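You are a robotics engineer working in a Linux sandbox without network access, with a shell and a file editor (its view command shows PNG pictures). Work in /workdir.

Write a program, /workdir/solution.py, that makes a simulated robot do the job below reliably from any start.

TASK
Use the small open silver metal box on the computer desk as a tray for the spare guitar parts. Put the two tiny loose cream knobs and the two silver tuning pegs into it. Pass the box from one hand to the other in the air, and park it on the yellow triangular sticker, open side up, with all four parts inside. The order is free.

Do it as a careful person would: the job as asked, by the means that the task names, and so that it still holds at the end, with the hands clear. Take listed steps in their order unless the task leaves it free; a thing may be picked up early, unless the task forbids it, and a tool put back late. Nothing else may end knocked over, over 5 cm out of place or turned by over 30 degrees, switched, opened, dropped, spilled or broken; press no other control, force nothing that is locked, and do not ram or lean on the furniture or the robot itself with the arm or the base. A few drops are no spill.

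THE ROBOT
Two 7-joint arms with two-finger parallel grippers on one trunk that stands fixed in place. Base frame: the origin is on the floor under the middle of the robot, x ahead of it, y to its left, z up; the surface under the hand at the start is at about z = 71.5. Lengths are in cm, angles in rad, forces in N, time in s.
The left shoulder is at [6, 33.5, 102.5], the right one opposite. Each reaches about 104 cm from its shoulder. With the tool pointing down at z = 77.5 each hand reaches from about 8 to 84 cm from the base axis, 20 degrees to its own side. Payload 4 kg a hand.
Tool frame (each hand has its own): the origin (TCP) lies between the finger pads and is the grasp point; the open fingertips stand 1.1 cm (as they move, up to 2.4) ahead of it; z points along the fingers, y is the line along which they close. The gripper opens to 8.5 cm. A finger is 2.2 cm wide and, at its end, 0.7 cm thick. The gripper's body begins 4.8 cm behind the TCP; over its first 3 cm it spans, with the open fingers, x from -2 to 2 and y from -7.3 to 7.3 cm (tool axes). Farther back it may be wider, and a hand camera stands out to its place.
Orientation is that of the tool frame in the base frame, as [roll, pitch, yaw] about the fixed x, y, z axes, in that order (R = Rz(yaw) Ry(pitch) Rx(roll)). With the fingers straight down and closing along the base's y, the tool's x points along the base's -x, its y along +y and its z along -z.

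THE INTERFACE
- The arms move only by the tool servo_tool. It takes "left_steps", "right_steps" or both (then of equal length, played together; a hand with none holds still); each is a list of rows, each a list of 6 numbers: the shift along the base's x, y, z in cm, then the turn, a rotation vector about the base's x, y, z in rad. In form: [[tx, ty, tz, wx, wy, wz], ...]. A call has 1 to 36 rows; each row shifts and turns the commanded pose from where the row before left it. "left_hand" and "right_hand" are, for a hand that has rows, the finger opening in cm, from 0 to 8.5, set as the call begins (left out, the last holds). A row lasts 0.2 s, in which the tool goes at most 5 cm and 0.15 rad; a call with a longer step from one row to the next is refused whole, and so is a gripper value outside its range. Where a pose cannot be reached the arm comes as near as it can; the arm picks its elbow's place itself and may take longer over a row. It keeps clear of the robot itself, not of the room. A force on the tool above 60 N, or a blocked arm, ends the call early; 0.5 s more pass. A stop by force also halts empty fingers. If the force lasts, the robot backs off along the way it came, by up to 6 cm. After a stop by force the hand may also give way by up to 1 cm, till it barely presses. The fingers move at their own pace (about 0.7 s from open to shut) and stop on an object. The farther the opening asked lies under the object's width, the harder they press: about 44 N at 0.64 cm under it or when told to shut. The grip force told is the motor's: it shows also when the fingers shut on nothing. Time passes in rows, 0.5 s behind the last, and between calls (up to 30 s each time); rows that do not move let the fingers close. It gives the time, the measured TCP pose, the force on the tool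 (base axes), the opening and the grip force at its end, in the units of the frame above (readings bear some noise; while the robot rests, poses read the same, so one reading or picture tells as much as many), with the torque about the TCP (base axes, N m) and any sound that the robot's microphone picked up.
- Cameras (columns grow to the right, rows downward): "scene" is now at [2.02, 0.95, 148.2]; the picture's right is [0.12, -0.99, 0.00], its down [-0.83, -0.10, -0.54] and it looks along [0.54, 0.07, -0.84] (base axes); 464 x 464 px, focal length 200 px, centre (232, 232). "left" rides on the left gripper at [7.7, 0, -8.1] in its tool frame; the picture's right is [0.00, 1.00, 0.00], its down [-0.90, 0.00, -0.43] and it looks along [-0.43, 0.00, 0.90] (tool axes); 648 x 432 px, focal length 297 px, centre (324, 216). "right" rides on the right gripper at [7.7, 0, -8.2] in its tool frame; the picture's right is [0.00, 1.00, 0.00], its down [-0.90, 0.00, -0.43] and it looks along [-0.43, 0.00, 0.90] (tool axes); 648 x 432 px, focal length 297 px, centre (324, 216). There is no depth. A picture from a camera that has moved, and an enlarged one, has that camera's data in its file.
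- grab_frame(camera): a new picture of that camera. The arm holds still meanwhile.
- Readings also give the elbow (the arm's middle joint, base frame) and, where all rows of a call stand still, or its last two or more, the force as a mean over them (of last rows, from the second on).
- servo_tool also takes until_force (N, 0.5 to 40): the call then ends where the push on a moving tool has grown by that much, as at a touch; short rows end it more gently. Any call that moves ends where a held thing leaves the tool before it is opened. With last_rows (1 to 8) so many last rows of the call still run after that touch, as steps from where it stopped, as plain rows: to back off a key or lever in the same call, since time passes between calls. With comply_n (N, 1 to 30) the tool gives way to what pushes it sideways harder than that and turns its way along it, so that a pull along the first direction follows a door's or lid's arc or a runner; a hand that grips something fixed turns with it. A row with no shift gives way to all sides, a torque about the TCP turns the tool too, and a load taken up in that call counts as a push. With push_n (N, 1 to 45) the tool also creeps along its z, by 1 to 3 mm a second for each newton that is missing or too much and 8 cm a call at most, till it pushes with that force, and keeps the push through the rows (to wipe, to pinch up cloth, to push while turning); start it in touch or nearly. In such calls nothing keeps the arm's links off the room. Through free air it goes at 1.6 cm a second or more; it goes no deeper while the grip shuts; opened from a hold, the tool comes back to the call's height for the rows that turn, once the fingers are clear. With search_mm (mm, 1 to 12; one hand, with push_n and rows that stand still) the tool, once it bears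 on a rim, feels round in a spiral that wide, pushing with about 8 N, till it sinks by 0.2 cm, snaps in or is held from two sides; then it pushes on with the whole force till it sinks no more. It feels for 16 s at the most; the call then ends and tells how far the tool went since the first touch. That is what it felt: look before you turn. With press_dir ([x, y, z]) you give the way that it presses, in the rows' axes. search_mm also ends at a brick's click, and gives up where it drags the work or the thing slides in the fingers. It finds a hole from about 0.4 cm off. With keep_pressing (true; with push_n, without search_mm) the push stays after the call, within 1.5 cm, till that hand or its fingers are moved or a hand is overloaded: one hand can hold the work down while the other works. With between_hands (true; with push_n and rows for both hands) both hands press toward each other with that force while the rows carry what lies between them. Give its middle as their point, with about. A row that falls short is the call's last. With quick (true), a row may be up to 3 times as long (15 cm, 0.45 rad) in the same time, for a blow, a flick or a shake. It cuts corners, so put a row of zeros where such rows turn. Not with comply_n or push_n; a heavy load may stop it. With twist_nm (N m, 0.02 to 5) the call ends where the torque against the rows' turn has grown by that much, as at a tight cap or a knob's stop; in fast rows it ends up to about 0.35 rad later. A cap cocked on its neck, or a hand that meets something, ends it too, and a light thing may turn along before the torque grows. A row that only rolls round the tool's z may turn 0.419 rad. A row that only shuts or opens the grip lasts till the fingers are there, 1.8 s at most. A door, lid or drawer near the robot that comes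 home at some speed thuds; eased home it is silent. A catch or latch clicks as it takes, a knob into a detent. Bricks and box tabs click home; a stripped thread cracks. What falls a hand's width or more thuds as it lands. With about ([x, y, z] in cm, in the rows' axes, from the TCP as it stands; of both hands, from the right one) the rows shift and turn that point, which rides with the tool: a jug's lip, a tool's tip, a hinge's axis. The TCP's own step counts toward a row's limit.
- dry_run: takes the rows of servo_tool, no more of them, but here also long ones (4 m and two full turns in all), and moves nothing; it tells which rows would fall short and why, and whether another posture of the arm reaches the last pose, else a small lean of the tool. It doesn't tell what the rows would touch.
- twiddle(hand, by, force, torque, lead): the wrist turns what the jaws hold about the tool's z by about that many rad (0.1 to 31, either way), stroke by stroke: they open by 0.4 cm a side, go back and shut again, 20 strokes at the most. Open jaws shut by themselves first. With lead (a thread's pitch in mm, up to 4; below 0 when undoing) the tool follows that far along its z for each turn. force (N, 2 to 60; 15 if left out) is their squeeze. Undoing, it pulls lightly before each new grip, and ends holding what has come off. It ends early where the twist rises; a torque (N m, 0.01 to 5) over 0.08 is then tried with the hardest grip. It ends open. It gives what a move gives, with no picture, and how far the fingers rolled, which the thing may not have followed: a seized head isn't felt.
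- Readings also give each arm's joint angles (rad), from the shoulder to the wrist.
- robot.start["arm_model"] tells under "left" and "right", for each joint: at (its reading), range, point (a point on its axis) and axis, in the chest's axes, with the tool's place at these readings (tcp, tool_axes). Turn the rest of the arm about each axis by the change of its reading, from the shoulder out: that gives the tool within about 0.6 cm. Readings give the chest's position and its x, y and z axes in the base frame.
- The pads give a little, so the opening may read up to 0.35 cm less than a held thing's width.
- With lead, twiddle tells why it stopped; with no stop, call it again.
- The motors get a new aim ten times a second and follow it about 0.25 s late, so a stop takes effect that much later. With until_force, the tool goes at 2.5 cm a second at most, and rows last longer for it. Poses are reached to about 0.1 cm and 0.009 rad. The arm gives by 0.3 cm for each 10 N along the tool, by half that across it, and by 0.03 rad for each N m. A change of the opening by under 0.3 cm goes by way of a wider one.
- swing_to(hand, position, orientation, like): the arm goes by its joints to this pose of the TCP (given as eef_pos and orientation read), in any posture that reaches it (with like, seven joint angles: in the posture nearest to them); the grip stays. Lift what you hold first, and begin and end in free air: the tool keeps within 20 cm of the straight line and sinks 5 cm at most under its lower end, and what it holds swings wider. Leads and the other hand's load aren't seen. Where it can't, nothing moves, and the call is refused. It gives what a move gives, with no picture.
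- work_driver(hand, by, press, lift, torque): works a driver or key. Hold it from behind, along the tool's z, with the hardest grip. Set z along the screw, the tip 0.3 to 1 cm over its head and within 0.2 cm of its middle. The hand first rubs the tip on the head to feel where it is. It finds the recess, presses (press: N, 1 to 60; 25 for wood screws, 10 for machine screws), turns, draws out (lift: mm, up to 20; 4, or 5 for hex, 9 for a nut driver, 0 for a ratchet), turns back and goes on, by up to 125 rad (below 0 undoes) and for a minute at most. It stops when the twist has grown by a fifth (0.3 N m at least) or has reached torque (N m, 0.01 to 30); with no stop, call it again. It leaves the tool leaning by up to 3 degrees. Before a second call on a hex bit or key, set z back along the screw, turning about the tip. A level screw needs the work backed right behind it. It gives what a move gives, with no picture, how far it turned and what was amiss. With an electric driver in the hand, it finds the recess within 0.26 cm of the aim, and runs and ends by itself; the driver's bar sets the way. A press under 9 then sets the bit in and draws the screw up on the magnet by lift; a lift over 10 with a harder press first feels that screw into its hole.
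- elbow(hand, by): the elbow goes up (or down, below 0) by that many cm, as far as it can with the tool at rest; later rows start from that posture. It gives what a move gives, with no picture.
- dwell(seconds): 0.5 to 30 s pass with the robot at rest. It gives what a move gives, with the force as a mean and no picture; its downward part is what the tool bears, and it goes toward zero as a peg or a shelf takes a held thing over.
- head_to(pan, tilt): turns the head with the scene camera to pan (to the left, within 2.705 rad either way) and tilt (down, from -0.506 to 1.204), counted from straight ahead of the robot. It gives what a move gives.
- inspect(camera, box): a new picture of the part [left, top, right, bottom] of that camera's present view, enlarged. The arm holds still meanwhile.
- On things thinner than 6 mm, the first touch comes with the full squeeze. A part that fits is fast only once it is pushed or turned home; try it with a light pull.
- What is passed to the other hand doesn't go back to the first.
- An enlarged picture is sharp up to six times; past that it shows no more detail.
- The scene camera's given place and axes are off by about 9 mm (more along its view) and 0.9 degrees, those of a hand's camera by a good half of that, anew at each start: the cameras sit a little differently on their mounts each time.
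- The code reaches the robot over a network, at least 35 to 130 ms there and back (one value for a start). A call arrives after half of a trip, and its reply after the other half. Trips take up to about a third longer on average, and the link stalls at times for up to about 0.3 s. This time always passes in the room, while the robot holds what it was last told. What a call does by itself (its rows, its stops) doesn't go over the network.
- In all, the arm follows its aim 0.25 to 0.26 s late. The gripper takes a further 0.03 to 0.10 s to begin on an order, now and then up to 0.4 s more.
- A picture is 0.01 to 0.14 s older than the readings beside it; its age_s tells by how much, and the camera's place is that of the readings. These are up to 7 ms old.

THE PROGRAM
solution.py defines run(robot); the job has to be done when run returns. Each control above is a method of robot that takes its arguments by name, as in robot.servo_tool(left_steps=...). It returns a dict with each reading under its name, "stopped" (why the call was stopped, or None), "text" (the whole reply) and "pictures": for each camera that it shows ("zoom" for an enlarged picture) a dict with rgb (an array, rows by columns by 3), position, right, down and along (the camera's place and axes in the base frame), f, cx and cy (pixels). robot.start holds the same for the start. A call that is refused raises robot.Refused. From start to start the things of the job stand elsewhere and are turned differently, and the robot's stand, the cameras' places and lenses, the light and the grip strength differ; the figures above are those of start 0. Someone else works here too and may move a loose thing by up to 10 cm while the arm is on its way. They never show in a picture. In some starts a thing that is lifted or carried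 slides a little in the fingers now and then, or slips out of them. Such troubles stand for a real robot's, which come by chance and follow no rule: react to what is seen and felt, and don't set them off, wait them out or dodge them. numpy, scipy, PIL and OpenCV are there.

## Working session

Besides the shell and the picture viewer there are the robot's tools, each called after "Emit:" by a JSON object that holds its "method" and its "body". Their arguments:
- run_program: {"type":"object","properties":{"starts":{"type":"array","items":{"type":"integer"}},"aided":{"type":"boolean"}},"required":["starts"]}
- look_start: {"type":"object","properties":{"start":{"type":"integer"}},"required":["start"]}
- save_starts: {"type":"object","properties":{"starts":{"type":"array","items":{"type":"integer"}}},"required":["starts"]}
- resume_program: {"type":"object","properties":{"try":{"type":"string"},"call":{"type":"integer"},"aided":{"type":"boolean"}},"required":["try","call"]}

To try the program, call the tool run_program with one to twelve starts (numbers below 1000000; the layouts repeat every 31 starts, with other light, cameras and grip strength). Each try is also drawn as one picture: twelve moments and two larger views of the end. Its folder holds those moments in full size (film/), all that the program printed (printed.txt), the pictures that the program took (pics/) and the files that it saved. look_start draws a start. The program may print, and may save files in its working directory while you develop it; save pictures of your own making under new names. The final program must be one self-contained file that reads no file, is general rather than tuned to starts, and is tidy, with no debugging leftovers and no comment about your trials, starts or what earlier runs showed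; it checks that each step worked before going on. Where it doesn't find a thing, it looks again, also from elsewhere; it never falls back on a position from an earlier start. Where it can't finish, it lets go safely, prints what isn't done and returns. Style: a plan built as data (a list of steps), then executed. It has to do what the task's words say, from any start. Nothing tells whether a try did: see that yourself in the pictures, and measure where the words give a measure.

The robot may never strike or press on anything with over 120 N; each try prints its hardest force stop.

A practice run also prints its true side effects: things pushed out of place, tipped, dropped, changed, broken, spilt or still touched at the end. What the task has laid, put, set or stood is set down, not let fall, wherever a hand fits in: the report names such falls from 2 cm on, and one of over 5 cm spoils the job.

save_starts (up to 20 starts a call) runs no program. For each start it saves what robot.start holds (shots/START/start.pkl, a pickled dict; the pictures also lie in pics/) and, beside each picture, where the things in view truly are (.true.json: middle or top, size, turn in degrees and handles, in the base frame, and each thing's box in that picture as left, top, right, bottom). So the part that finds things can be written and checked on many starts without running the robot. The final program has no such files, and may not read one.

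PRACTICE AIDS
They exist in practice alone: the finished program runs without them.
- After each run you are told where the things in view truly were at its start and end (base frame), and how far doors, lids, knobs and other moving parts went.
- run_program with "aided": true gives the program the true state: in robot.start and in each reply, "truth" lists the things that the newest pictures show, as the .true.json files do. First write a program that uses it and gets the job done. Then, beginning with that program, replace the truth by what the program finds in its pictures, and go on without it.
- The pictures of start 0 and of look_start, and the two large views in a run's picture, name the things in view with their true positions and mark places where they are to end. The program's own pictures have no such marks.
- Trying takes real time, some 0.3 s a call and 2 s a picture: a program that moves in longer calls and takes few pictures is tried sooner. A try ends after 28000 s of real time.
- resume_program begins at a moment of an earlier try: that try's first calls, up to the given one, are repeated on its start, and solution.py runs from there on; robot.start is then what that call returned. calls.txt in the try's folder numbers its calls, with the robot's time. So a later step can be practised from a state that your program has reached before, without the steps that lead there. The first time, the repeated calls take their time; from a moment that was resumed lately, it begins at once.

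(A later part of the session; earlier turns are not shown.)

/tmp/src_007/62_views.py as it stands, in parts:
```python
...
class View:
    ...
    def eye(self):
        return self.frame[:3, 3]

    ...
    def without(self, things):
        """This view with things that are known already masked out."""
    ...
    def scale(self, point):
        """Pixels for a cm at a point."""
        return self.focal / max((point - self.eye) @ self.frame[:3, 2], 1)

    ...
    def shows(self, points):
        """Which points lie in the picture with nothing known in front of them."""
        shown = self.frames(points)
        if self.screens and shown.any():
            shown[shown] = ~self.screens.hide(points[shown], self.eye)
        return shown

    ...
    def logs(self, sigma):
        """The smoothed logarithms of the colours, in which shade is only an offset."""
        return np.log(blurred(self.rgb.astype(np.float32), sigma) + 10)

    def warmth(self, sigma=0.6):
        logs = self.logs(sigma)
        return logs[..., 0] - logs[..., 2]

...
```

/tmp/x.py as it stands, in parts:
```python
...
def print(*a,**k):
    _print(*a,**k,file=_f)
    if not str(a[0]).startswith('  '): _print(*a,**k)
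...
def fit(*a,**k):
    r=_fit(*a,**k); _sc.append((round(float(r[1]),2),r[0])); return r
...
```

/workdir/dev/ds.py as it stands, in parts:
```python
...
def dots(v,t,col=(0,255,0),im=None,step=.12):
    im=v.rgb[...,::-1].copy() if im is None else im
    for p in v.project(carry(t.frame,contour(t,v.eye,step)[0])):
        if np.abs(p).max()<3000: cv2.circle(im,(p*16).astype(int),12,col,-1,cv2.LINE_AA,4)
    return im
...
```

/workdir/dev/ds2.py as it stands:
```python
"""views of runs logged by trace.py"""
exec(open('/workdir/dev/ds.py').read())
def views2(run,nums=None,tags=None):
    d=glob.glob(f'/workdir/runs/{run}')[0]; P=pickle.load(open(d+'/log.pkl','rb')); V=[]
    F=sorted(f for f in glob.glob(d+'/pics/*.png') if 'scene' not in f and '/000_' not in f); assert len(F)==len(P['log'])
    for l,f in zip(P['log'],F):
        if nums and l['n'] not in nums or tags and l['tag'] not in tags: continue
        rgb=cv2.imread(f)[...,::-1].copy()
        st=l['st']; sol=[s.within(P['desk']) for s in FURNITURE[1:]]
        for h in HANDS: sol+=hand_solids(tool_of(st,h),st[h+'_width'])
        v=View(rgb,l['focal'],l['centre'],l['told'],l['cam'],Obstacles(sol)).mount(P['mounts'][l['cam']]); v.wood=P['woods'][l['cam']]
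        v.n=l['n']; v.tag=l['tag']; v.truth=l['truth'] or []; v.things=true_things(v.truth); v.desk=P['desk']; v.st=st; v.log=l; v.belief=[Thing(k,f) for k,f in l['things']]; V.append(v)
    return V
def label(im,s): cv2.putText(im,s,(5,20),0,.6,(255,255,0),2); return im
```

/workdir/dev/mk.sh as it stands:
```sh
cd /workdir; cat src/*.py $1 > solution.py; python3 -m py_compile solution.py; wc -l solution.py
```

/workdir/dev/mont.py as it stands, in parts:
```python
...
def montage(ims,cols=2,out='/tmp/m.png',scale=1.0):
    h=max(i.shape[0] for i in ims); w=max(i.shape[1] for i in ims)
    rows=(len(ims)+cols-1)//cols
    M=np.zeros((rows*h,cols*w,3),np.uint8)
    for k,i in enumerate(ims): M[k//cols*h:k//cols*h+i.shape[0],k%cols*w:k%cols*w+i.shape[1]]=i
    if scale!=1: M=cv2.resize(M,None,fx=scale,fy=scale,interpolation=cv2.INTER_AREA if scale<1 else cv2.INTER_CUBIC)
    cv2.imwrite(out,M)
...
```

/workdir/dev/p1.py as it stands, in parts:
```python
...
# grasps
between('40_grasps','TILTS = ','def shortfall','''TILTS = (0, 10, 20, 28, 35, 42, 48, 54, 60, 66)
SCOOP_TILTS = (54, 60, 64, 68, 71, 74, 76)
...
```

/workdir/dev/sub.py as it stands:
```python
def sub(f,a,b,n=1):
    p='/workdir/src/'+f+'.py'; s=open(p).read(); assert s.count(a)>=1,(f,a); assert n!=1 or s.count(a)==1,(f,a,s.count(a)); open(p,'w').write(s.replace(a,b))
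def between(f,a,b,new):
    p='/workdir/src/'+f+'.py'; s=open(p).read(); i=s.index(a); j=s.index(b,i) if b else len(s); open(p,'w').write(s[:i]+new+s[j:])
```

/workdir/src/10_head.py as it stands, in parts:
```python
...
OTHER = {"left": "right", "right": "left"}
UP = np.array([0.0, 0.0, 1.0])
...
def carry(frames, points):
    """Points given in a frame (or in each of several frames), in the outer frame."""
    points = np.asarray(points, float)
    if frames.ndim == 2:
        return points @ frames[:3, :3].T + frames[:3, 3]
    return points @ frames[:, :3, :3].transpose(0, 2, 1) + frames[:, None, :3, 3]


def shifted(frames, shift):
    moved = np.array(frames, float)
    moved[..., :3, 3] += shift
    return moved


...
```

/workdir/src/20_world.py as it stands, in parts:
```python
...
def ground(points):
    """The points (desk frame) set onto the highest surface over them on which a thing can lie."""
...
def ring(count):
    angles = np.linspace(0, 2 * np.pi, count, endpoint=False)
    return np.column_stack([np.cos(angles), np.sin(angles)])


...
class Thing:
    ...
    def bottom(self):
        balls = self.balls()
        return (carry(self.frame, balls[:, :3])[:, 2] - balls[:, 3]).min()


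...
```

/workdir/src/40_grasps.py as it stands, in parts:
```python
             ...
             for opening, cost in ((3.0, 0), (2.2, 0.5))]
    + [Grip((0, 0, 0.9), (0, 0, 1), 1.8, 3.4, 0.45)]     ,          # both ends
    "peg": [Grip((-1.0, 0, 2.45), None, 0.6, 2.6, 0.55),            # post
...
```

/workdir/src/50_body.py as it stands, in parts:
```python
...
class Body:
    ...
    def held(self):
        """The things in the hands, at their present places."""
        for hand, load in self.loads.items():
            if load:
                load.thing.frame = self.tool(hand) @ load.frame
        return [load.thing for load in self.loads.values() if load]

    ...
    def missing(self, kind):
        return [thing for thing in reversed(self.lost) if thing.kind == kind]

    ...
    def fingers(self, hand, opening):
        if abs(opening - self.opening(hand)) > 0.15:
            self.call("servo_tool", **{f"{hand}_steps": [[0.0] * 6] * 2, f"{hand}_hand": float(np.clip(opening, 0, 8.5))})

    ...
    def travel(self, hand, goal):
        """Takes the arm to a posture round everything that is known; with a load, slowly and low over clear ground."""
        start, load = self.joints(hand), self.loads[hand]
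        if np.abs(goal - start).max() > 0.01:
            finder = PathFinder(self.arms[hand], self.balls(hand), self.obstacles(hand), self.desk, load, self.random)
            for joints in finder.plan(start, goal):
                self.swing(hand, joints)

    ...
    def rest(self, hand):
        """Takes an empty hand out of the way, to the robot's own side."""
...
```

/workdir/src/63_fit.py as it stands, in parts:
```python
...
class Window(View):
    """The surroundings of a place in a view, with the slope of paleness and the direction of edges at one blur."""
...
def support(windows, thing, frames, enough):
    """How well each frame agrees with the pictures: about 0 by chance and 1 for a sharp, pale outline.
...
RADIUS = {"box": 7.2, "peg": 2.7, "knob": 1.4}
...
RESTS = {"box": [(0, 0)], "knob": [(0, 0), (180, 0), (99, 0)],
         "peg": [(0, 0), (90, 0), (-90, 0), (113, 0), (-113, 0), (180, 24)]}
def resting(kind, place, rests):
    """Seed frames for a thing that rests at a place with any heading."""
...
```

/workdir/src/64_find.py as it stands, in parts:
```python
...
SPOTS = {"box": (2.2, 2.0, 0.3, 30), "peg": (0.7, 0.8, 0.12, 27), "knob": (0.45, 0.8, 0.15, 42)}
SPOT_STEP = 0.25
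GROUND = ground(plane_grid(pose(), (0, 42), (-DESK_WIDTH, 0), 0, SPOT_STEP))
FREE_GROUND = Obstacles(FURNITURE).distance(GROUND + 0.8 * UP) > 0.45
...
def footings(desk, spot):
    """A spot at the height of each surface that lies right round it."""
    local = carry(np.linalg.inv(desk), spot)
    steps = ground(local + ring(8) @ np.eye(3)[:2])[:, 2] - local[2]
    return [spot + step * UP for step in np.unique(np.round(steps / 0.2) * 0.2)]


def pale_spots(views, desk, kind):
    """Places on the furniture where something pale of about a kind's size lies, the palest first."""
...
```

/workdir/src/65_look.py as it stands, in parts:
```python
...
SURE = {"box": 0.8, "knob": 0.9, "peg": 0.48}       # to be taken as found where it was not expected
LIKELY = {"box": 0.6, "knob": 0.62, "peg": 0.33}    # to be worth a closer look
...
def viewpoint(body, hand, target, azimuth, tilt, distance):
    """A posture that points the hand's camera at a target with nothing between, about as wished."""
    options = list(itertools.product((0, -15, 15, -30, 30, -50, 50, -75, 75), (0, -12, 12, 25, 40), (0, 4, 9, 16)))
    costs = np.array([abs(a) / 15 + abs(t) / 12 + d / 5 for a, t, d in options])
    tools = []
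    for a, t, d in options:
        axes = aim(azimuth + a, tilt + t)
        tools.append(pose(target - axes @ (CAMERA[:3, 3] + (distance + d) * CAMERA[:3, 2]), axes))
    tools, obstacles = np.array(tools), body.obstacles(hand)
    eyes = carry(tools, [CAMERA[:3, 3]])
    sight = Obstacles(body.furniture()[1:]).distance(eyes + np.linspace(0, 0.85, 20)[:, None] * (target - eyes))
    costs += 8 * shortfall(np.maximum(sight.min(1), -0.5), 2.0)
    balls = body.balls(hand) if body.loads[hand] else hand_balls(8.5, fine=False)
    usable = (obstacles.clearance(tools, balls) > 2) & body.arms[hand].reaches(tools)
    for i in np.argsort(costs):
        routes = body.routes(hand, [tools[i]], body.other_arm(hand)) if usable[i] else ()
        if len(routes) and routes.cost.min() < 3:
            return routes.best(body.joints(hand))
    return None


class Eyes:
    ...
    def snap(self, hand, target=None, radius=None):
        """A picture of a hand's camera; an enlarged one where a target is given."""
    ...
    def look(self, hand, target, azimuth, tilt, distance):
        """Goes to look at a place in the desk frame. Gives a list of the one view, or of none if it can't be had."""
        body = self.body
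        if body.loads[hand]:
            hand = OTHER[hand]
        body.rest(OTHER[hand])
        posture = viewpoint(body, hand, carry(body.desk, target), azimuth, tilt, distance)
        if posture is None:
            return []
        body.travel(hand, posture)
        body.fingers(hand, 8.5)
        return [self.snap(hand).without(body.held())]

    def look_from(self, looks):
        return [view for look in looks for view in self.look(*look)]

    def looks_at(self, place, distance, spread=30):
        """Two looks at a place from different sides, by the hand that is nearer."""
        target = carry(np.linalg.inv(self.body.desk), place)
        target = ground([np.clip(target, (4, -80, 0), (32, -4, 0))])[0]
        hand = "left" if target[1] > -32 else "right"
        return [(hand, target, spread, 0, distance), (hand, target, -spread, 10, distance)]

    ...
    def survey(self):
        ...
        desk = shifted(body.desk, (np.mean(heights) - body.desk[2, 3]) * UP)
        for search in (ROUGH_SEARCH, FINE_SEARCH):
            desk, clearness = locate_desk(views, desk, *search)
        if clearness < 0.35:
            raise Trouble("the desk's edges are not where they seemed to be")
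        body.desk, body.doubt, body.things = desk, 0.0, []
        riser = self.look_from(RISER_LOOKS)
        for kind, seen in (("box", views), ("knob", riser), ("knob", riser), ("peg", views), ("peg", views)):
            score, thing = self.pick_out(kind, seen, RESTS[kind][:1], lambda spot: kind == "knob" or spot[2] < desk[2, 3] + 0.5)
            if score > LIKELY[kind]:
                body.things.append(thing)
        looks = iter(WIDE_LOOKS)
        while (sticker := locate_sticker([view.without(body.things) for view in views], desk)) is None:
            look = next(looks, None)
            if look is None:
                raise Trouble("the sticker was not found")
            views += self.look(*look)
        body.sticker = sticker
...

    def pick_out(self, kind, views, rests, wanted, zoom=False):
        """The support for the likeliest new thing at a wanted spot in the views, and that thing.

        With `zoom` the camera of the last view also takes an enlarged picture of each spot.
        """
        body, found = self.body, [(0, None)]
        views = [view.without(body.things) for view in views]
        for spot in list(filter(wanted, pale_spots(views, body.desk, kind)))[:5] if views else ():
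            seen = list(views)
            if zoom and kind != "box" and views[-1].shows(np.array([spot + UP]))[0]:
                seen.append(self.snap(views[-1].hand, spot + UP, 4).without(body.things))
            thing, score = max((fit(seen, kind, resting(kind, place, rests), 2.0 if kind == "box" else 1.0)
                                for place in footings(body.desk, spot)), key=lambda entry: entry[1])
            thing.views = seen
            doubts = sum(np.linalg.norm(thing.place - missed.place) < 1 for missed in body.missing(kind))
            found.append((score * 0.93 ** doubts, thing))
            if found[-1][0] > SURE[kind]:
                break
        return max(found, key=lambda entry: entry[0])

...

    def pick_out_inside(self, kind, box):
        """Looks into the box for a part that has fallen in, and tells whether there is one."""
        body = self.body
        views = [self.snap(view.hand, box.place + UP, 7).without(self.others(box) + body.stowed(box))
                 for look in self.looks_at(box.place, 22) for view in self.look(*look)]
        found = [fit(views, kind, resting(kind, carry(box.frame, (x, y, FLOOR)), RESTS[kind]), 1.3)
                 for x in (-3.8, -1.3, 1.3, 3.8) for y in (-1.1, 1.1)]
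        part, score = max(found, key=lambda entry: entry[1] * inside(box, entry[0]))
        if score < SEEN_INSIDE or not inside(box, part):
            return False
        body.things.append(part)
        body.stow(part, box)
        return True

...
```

```bash
cd /workdir; grep -v '^    #' runs/014_start38/trace.txt | cut -c1-170 | grep -v 'truth knob.*10.8'; grep -nE 'STOP|click' runs/014_start38/trace.txt | cut -c1-120
```

```text
  check #5 [1.29, 1.29] knob True [ 30.44 -74.45   9.9 ] err[ 0.03 -0.02  0.  ] lean0/0 0s
  check #8 [1.0, 1.14] knob True [ 30.44 -74.46   9.9 ] err[ 0.03 -0.04  0.  ] lean0/0 0s
no spot 26 -50
dropped knob 24 -48 1
  pick_out #31 [0.97] knob 0.97 [ 23.59 -47.97   2.4 ] err[ 0.08 -0.03  0.  ] lean0/4 1s
  truth knob [ 23.51 -47.95   3.3 ] 4 -61.0
  check #40 [1.18, 1.01] knob True [ 23.6  -47.95   2.4 ] err[ 0.09 -0.    0.  ] lean0/4 0s
trouble the knob slipped out of the left hand
  pick_out #60 [1.24] knob 1.24 [  3.54 -28.58   0.79] err[0.03 0.04 0.05] lean99/101 1s
  truth knob [  4.34 -28.31   0.6 ] 101 -151.0
  check #63 [1.26, 1.21] knob True [  3.55 -28.57   0.79] err[0.04 0.05 0.05] lean99/101 0s
dropped knob 32 -20 2
  pick_out #90 [0.34, 0.23, 0.3, 0.39, 0.36, 0.46] knob 0.46 [ 29.37 -11.93   2.9 ] err[-1.92  4.97 -0.24] lean99/96 5s
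  pick_out #98 [0.0, 0.2, 0.26, 0.23, 0.2, 0.0, 0.0] knob 0.26 [ 14.32 -83.25   0.89] err[-15.48  -7.65 -10.05] lean99/0 2s
  pick_out #108 [0.58, 0.47, 0.22, 0.28, 0.3] knob 0.58 [ 28.78 -24.06   4.76] err[-3.45 -7.14  0.86] lean180/96 4s
  pick_out #117 [0.38, 0.01, 0.18, 0.12, 0.41, 0.16] knob 0.41 [ 29.49 -12.52   2.89] err[-2.7   5.29 -0.25] lean99/96 2s
  pick_out #124 [0.26, 0.17, 0.0, 0.0, 0.27, 0.15] knob 0.27 [30.86 -5.48  0.79] err[-1.41 10.56 -2.35] lean99/96 2s
  pick_out #130 [0.03, 0.16, 0.15, 0.15, 0.03, 0.31, 0.32] knob 0.32 [ 22.25 -16.26   3.35] err[-9.77  1.56  0.21] lean99/96 2s
  pick_out #140 [0.46, 0.09, 0.12, 0.49, 0.31, 0.32, 0.53] knob 0.53 [ 26.67 -60.76   9.29] err[  3.51 -12.03   5.85] lean99/4 5s
  pick_out #149 [0.0, 0.09, 0.31, 0.01, 0.03] knob 0.31 [ 24.54 -50.44   3.25] err[ 0.13 -2.51 -0.19] lean99/4 3s
  pick_out #162 [0.42, 0.24, 0.35, 0.27, 0.28] knob 0.42 [ 38.28 -11.06   0.  ] err[ 6.1   5.83 -2.1 ] lean0/96 3s
trouble the knob was not found
  truth knob [ 32.2  -16.92   3.  ] 96 -69.0
  pick_out #171 [0.32, 0.24, 0.28, 0.41, 0.36, 0.47] knob 0.47 [ 29.72 -10.86   2.9 ] err[-2.52  5.17 -0.24] lean99/96 5s
  pick_out #178 [0.18, 0.0, 0.39, 0.41, 0.21] knob 0.41 [ 22.97 -38.3    3.16] err[ 0.23 10.14 -0.28] lean99/4 2s
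  pick_out #188 [0.59, 0.47, 0.5, 0.29, 0.22] knob 0.59 [ 28.8  -24.08   4.76] err[-3.43 -7.15  0.86] lean180/96 4s
  pick_out #199 [0.42, 0.01, 0.17, 0.09, 0.41, 0.13] knob 0.42 [ 24.73 -61.43   9.29] err[-5.59 12.13 -1.65] lean99/0 2s
  pick_out #206 [0.63, 0.74, 0.27, 0.42, 0.46, 0.02, 0.0] knob 0.74 [ 21.41 -42.61   3.12] err[-1.25  5.01 -0.32] lean99/4 2s
  pick_out #215 [] knob 0.00  0s
  pick_out #222 [0.0, 0.07, 0.08, 0.16, 0.14, 0.0, 0.19] knob 0.19 [ 26.37 -10.94   2.61] err[-5.9   6.88 -0.53] lean99/96 3s
  pick_out #232 [0.46, 0.1, 0.11, 0.52, 0.33, 0.32, 0.04, 0.11] knob 0.52 [ 23.54 -78.48   9.29] err[-6.41 -2.92 -1.65] lean99/0 5s
  pick_out #242 [0.0, 0.27, 0.32, 0.09, 0.33, 0.27] knob 0.33 [ 24.2  -50.24   3.23] err[-0.2  -2.31 -0.2 ] lean99/4 4s
  pick_out #255 [0.35, 0.19, 0.35, 0.26, 0.28] knob 0.35 [ 37.72 -11.23   0.79] err[ 6.39  5.93 -2.35] lean99/96 3s
trouble the knob was not found
  truth knob [ 32.2  -16.92   3.  ] 96 -69.0
  pick_out #264 [0.34, 0.22, 0.28, 0.46, 0.39, 0.37] knob 0.46 [ 29.73 -10.89   2.9 ] err[-2.5   5.15 -0.24] lean99/96 5s
  pick_out #272 [0.0, 0.18, 0.28, 0.38, 0.0, 0.0, 0.35] knob 0.38 [ 12.62 -85.18   1.3 ] err[-17.32  -8.69  -8.6 ] lean0/0 3s
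  pick_out #282 [0.63, 0.47, 0.2, 0.34, 0.34] knob 0.63 [ 29.01 -24.37   3.77] err[-3.08 -6.57  0.63] lean99/96 4s
  pick_out #287 [0.39, 0.41] knob 0.41 [ 30.05 -23.41   3.81] err[-2.11 -5.6   0.67] lean99/96 2s
  pick_out #300 [0.4, -0.0, 0.2, 0.1, 0.38, 0.15] knob 0.40 [ 24.73 -61.4    9.29] err[-5.6  12.15 -1.65] lean99/0 2s
  pick_out #307 [0.34, 0.28, 0.17, 0.51, 0.02, 0.0] knob 0.51 [ 26.39 -23.24   3.56] err[-4.94 -6.3   0.42] lean99/96 2s
  pick_out #313 [0.0, 0.18, 0.15, 0.17, 0.22, 0.31, 0.35] knob 0.35 [ 24.74 -13.81   3.35] err[-7.5   2.24  0.21] lean99/96 3s
  pick_out #323 [0.46, 0.09, 0.15, 0.49, 0.22, 0.06, 0.35, 0.33] knob 0.49 [ 23.61 -78.49   9.29] err[-6.43 -2.93 -1.65] lean99/0 6s
  pick_out #331 [0.0, 0.08, 0.04, 0.19, 0.02] knob 0.19 [  0.6  -85.14   0.79] err[-29.49  -7.74 -10.15] lean99/0 2s
  pick_out #342 [0.36, 0.27, 0.42, 0.28, 0.27] knob 0.42 [36.44 -1.43  0.79] err[ 5.16 15.66 -2.35] lean99/96 3s
trouble the knob was not found
  truth knob [ 32.2  -16.92   3.  ] 96 -69.0
  pick_out #351 [0.33, 0.24, 0.28, 0.46, 0.4, 0.35] knob 0.46 [ 29.74 -10.84   2.9 ] err[-2.49  5.2  -0.24] lean99/96 5s
  pick_out #359 [0.0, 0.27, 0.23, 0.2, 0.39, 0.22] knob 0.39 [ 24.04 -38.82   3.18] err[ 0.46 10.   -0.26] lean99/4 3s
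  pick_out #369 [0.52, 0.52, 0.2, 0.6, 0.37] knob 0.60 [ 29.32 -23.99   4.64] err[-2.91 -7.06  0.75] lean180/96 4s
  pick_out #378 [0.4, -0.0, 0.16, 0.09, 0.4, 0.17] knob 0.40 [ 29.54 -12.51   2.87] err[-2.63  5.31 -0.27] lean99/96 2s
  pick_out #385 [0.52, 0.28, 0.17, 0.02, 0.0, 0.23] knob 0.52 [ 23.62 -38.82   3.19] err[ 0.81  9.71 -0.25] lean99/4 2s
  pick_out #392 [0.1, 0.0, 0.16, 0.17, 0.14, 0.31] knob 0.31 [ 31.34 -17.07   3.8 ] err[-1.23 -0.96  0.66] lean99/96 2s
  pick_out #402 [0.47, 0.09, 0.15, 0.32, 0.31, 0.51, 0.23, 0.06] knob 0.51 [ 22.94 -78.68   9.29] err[-6.11 -2.43 -1.65] lean99/0 5s
  pick_out #409 [0.08, 0.0, 0.01, 0.22, 0.18] knob 0.22 [  0.72 -84.09   0.79] err[-28.65  -8.24 -10.15] lean99/0 2s
  pick_out #421 [0.41, 0.41, 0.3, 0.27, 0.28] knob 0.41 [37.89 -1.47  0.79] err[ 4.88 15.66 -2.35] lean99/96 3s
trouble the knob was not found
  truth knob [ 32.2  -16.92   3.  ] 96 -69.0
GAVE UP
  check #428 [0.63, 0.63] peg True [  5.24 -46.86   0.  ] err[-0.07  0.05  0.  ] yaw-1 lean0/0 0s
  truth peg [ 12.53 -23.78   1.5 ] 0 -5.0
  truth peg [  5.31 -46.91   1.5 ] 0 153.0
  check #439 [0.61, 0.6] peg True [  5.27 -46.87   0.  ] err[-0.04  0.04  0.  ] yaw-2 lean0/0 0s
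dropped peg 19 -50 3
  pick_out #464 [0.37, 0.51] peg 0.51 [ 16.78 -52.73   0.  ] err[0.06 0.03 0.  ] yaw1 lean0/0 4s
  truth peg [ 12.53 -23.78   1.5 ] 0 -5.0
  truth peg [ 16.73 -52.77   1.5 ] 0 -85.0
  check #470 [0.53, 0.51] peg True [ 16.79 -52.74   0.  ] err[0.06 0.03 0.  ] yaw1 lean0/0 1s
trouble the peg slipped out of the left hand
  pick_out #486 [0.58] peg 0.58 [ 16.8  -43.04   0.  ] err[ 0.21 -0.18  0.  ] yaw-2 lean0/0 3s
  truth peg [ 12.53 -23.78   1.5 ] 0 -5.0
  truth peg [ 16.59 -42.87   1.5 ] 0 -93.0
  check #495 [0.72, 0.58] peg True [ 16.66 -42.97   0.  ] err[ 0.07 -0.1   0.  ] yaw2 lean0/0 1s
trouble the peg slipped out of the left hand
  pick_out #515 [0.54] peg 0.54 [ 11.26 -35.92   0.  ] err[-0.01 -0.03  0.  ] yaw0 lean0/0 3s
  truth peg [ 12.53 -23.78   1.5 ] 0 -5.0
  truth peg [ 11.27 -35.89   1.5 ] 0 -78.0
  check #523 [0.73, 0.58] peg True [ 11.24 -35.92   0.  ] err[-0.02 -0.03  0.  ] yaw0 lean0/0 1s
no spot 10 -72
dropped peg 17 -35 3
  pick_out #550 [0.39, 0.4, 0.06, 0.24, 0.23, 0.2] peg 0.40 [ 12.44 -35.9    2.35] err[ 0.16 -0.08 -0.12] yaw1 lean156/157 16s
  pick_out #558 [0.2, 0.2] peg 0.20 [ 12.85 -36.5    0.87] err[ 1.9  -2.03 -0.23] yaw33 lean90/157 6s
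  pick_out #570 [0.24, 0.32, 0.22, 0.39, 0.06] peg 0.39 [ 23.64 -35.53   3.26] err[5.7  6.73 1.76] yaw-154 lean90/0 8s
  pick_out #579 [] peg 0.00  0s
  pick_out #590 [0.38, 0.21, 0.14, 0.05, 0.25] peg 0.38 [ 23.33 -62.68   9.37] err[  7.93 -10.58   7.87] yaw-30 lean90/0 11s
  pick_out #599 [0.26] peg 0.26 [ 23.56 -62.89   9.88] err[  8.12 -10.55   7.8 ] yaw-22 lean113/0 3s
  pick_out #607 [0.2, 0.1, 0.3, 0.05, 0.2] peg 0.30 [ 24.88 -13.5    4.09] err[12.25  8.87  2.01] yaw-1 lean113/0 7s
  pick_out #616 [0.22, 0.46, 0.23, 0.21] peg 0.46 [ 12.46 -35.92   2.35] err[ 0.19 -0.11 -0.12] yaw1 lean156/157 10s
  pick_out #625 [0.19, 0.17] peg 0.19 [ 12.83 -36.57   0.87] err[ 1.87 -2.11 -0.23] yaw32 lean90/157 6s
  pick_out #634 [0.14, 0.06, 0.3, 0.21, 0.4] peg 0.40 [ 13.65 -31.69   2.35] err[ 1.39  3.99 -0.12] yaw13 lean156/157 9s
  pick_out #648 [] peg 0.00  0s
  pick_out #658 [0.42, 0.4, 0.36, 0.0, 0.24] peg 0.42 [ 12.96 -36.24   2.35] err[ 0.68 -0.44 -0.12] yaw2 lean156/157 8s
  pick_out #668 [0.19, 0.21] peg 0.21 [ 12.2  -36.38   0.87] err[ 1.66 -1.59 -0.23] yaw53 lean90/157 6s
  pick_out #679 [0.32, 0.27, 0.56] peg 0.56 [ 12.28 -35.85   2.35] err[-0.   -0.02 -0.12] yaw-0 lean156/157 4s
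  truth peg [ 12.53 -23.78   1.5 ] 0 -5.0
  truth peg [ 11.67 -35.79   1.1 ] 157 -4.0
  check #687 [1.03, 0.69] peg True [ 12.19 -35.79   2.35] err[-0.08  0.03 -0.12] yaw1 lean156/157 1s
  check #698 [0.9, 0.88] box True [15.79 -4.81  0.  ] err[ 1.93  2.17 -0.1 ] yaw4 lean0/0 0s
  check #710 [1.08, 1.16] box True [13.79 -7.    0.  ] err[-0.08 -0.02 -0.1 ] yaw0 lean0/0 0s
cpu 498 sim 1949.7
387:    #502 t1401.1 swing l [ 13.33 -34.93   7.94] az-154 t16 w0.01 F0.6  STOP ng left the tool; the commanded pose is 
```

```bash
cd /workdir; export OMP_NUM_THREADS=1; cat > dev/k3.py <<'E'
exec(open('/workdir/dev/ds2.py').read())
V=views2('014_start38'); print([(v.n,v.tag) for v in V if v.n>690 or 540<v.n<560])
ims=[]
for n in(698,710,555,557):
  for v in V:
    if v.n==n:
        im=None
        for t in v.belief:
            if t.kind=='box': im=dots(v,t,im=im,step=.3)
        ims.append(label(v.rgb[...,::-1].copy() if im is None else im,f'{v.n} {v.hand}'))
cv2.imwrite('/tmp/k1.png',montage(ims,2) if 0 else np.vstack([np.hstack([cv2.resize(i,(648,432)) for i in ims[k:k+2]]) for k in(0,2) if len(ims[k:k+2])==2]))
E
python3 dev/k3.py
```

```text
Traceback (most recent call last):
  File "/workdir/dev/k3.py", line 2, in <module>
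    V=views2('014_start38'); print([(v.n,v.tag) for v in V if v.n>690 or 540<v.n<560])
  File "<string>", line 5, in views2
AssertionError
```

View /tmp/k1.png

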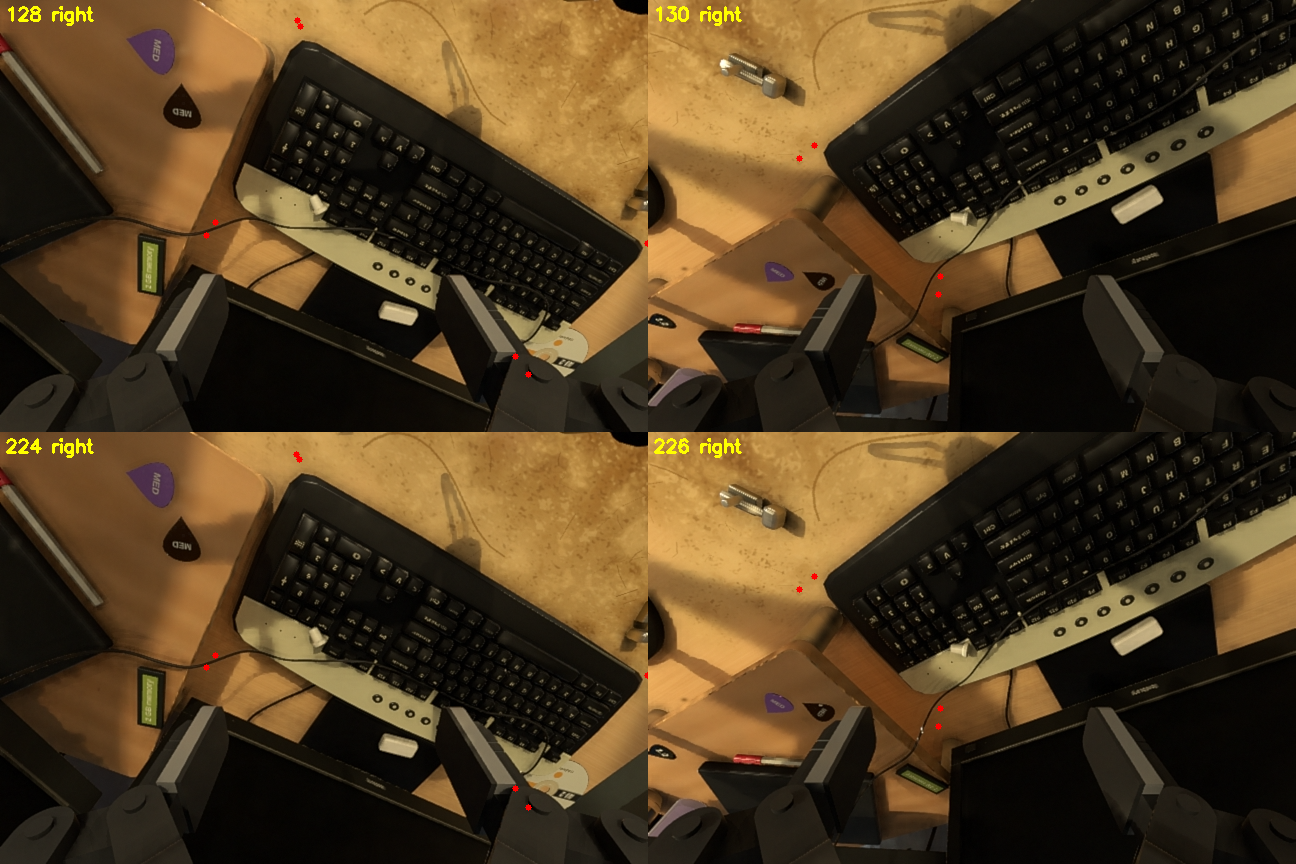

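```bash
cd /workdir; export OMP_NUM_THREADS=1; sed -i "s/; assert len(F)==len(P\['log'\])/; F=sorted(F,key=lambda f:int(os.path.basename(f).split('_')[0]))[-len(P['log']):]/" dev/ds2.py; rm /tmp/k1.png; python3 dev/k3.py
```

```text
[(541, 'look'), (545, 'look'), (546, 'pick_out'), (547, 'pick_out'), (548, 'pick_out'), (549, 'pick_out'), (550, 'pick_out'), (553, 'look'), (556, 'look'), (557, 'pick_out'), (558, 'pick_out'), (697, 'look'), (698, 'check'), (710, 'check')]
```

```bash
cd /workdir; export OMP_NUM_THREADS=1; sed -i 's/for n in(698,710,555,557)/for n in(698,710,553,556)/' dev/k3.py; python3 dev/k3.py >/dev/null
```

```text
(no output)
```

View /tmp/k1.png

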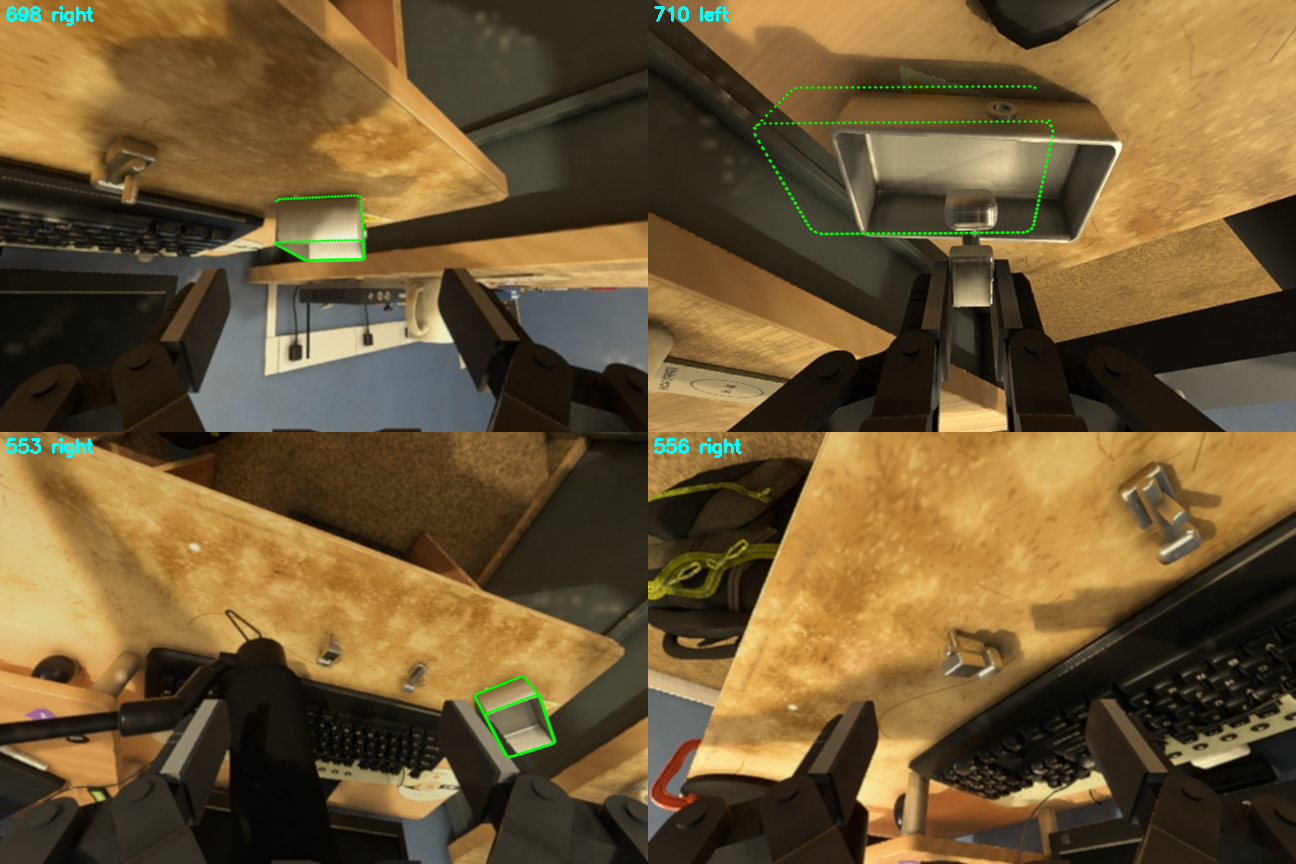

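```bash
cd /workdir; export OMP_NUM_THREADS=1; cat > dev/k4.py <<'E'
exec(open('/workdir/dev/ds2.py').read())
V=[v for v in views2('014_start38',tags=['look']) if 80<v.n<290]; ims=[]; V0=V[0]
p=carry(V0.desk,(32.2,-16.92,3))
for v in V+views2('009_start51',nums=[128,130]):
    if v.n in(128,130) and v not in V: p=carry(v.desk,(31,-47.3,2.7))
    if v.shows(p[None])[0] and v.scale(p)>8:
        w=Window(v,p,3,.06); im=np.uint8(w.rgb.clip(0,255))[...,::-1]; wa=w.warmth(); L=w.logs(.6).mean(2)
        g=lambda a:cv2.cvtColor(np.uint8(np.clip(a,0,1)*255),cv2.COLOR_GRAY2BGR)
        ims.append(np.vstack([label(im.copy(),str(v.n)),g(1-wa),g((L-4)/1.6)]))
cv2.imwrite('/tmp/k1.png',np.hstack(ims[:7]+ims[-2:]))
v=views2('014_start38',nums=[698])[0]; t=v.belief[0]; print(t.kind)
for reach in(0,.3,1.2):
    s,sc=fit([v],'box',[t.frame],reach); print(reach,s.place-t.place,sc)
w=[Window(v,t.place,9,.1)]; print([round(float(support(w,t,shifted(t.frame,d*t.frame[:3,0])[None],.45)[0]),2) for d in np.arange(-3,3.6,.5)])
E
python3 dev/k4.py
```

```text
box
0 [1.1  1.31 0.  ] 0.8367050424347897
0.3 [1.3  1.51 0.  ] 0.8527089212566402
1.2 [1.63 1.9  0.  ] 0.8726110051678155
[0.22, 0.23, 0.25, 0.31, 0.4, 0.45, 0.55, 0.72, 0.79, 0.77, 0.77, 0.81, 0.83, 0.81]
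```

View /tmp/k1.png

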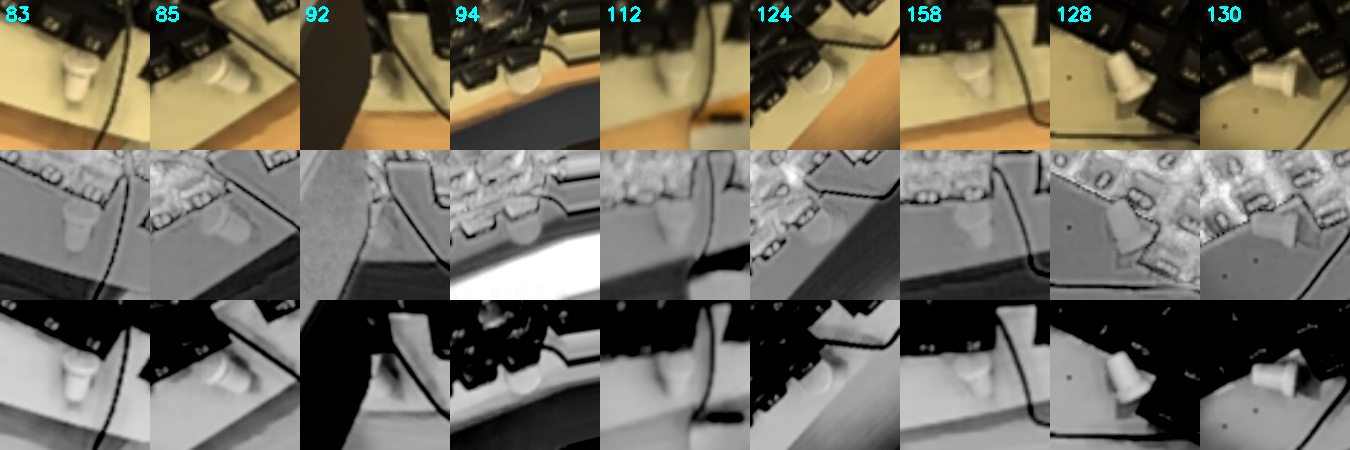

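```bash
cd /workdir; export OMP_NUM_THREADS=1; cat > /tmp/e.py <<'E'
import sys; sys.path.insert(0,'dev')
from sub import *
sub('40_grasps','0.45)]     ,          # both ends','0.45)],               # both ends')
sub('65_look','''    options = list(itertools.product((0, -15, 15, -30, 30, -50, 50, -75, 75), (0, -12, 12, 25, 40), (0, 4, 9, 16)))
''','''    leans = [change for change in (0, -12, 12, -25, 25, 38) if tilt + change <= 40]
    options = list(itertools.product((0, -15, 15, -30, 30, -50, 50, -75, 75), leans, (0, 4, 9, 16)))
''')
between('65_look','        """Goes to look at a place in the desk frame.','    def look_from','''        """Goes to look at a place in the desk frame, with the given hand or else the other one, an empty one first.

        Gives a list of the one view, or of none if it can't be had.
        """
        body = self.body
        for hand in sorted((hand, OTHER[hand]), key=lambda either: bool(body.loads[either])):
            body.rest(OTHER[hand])
            posture = viewpoint(body, hand, carry(body.desk, target), azimuth, tilt, distance)
            if posture is not None:
                body.travel(hand, posture)
                if not body.loads[hand]:
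                    body.fingers(hand, 8.5)
                return [self.snap(hand).without(body.held())]
        return []

''')
between('65_look','    def pick_out(self','    def pick_out_inside','''    def spots(self, kind, views, around=None, reach=np.inf):
        """The palest few spots in the views, within reach of a place, that are not things known already."""
        spots = pale_spots([view.without(self.body.things) for view in views], self.body.desk, kind) if views else ()
        return [spot for spot in spots if around is None or np.linalg.norm((spot - around)[:2]) < reach][:5]

    def pick_out(self, kind, views, spots, rests, zoom=False):
        """The support for the likeliest new thing at one of the spots, and that thing.

        With `zoom` the camera of the last view also takes an enlarged picture of each spot.
        """
        body, found = self.body, [(0, None)]
        views = [view.without(body.things) for view in views]
        for spot in spots:
            seen = list(views)
            if zoom and kind != "box" and views[-1].shows(np.array([spot + UP]))[0]:
                seen.append(self.snap(views[-1].hand, spot + UP, 4).without(body.things))
            thing, score = max((fit(seen, kind, resting(kind, place, rests), SPOT_ERRORS[kind])
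                                for place in footings(body.desk, spot)), key=lambda entry: entry[1])
            thing.views = seen
            doubts = sum(np.linalg.norm(thing.place - missed.place) < 1 for missed in body.missing(kind))
            found.append((score * 0.93 ** doubts, thing))
            if found[-1][0] > SURE[kind]:
                break
        return max(found, key=lambda entry: entry[0])

    def pick_out_near(self, kind, views, place, reach):
        """The same for a thing that lies anyhow within reach of a place. A likely one is looked at from nearer."""
        score, thing = self.pick_out(kind, views, self.spots(kind, views, place, reach), RESTS[kind], zoom=True)
        if LIKELY[kind] < score < SURE[kind]:
            middle = carry(thing.frame, UP)
            spot = middle + (thing.bottom() - middle[2]) * UP
            nearer = self.look_from(self.looks_at(spot, 26 if kind == "box" else 20, spread=50))
            if len(nearer) == 2:
                spots = [spot, *self.spots(kind, nearer, spot, RADIUS[kind] + 1)]
                return self.pick_out(kind, nearer, spots, RESTS[kind], zoom=True)
        return score, thing

''')
sub('65_look','''            score, thing = self.pick_out(kind, seen, RESTS[kind][:1], lambda spot: kind == "knob" or spot[2] < desk[2, 3] + 0.5)
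''','''            spots = [spot for spot in self.spots(kind, seen) if kind == "knob" or spot[2] < desk[2, 3] + 0.5]
            score, thing = self.pick_out(kind, seen, spots[:5], RESTS[kind][:1])
''')
sub('65_look','''        """The palest few spots in the views, within reach of a place, that are not things known already."""''','''        """The pale spots in the views, within reach of a place, that are not things known already."""''')
sub('65_look','''np.linalg.norm((spot - around)[:2]) < reach][:5]''','''np.linalg.norm((spot - around)[:2]) < reach]''')
sub('65_look','''self.pick_out(kind, seen, spots[:5], RESTS''','''self.pick_out(kind, seen, spots, RESTS''')
sub('65_look','''        for spot in spots:
            seen''','''        for spot in spots[:5]:
            seen''')
sub('65_look','at one of the spots, and that thing','at one of the first few spots, and that thing')
sub('64_find','SPOT_STEP = 0.25\n','SPOT_ERRORS = {"box": 2.0, "peg": 1.5, "knob": 1.0}     # how far its middle may be from the spot\nSPOT_STEP = 0.25\n')
sub('64_find','''    steps = ground(local + ring(8) @ np.eye(3)[:2])[:, 2] - local[2]
    return [spot + step * UP for step in np.unique(np.round(steps / 0.2) * 0.2)]''','''    heights = np.sort(ground(local + ring(8) @ np.eye(3)[:2])[:, 2])
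    levels = np.split(heights, np.flatnonzero(np.diff(heights) > 0.3) + 1)
    return [spot + (level.mean() - local[2]) * UP for level in levels]''')
E
python3 /tmp/e.py; sh dev/mk.sh dev/trace.py
```

```text
2259 solution.py
```

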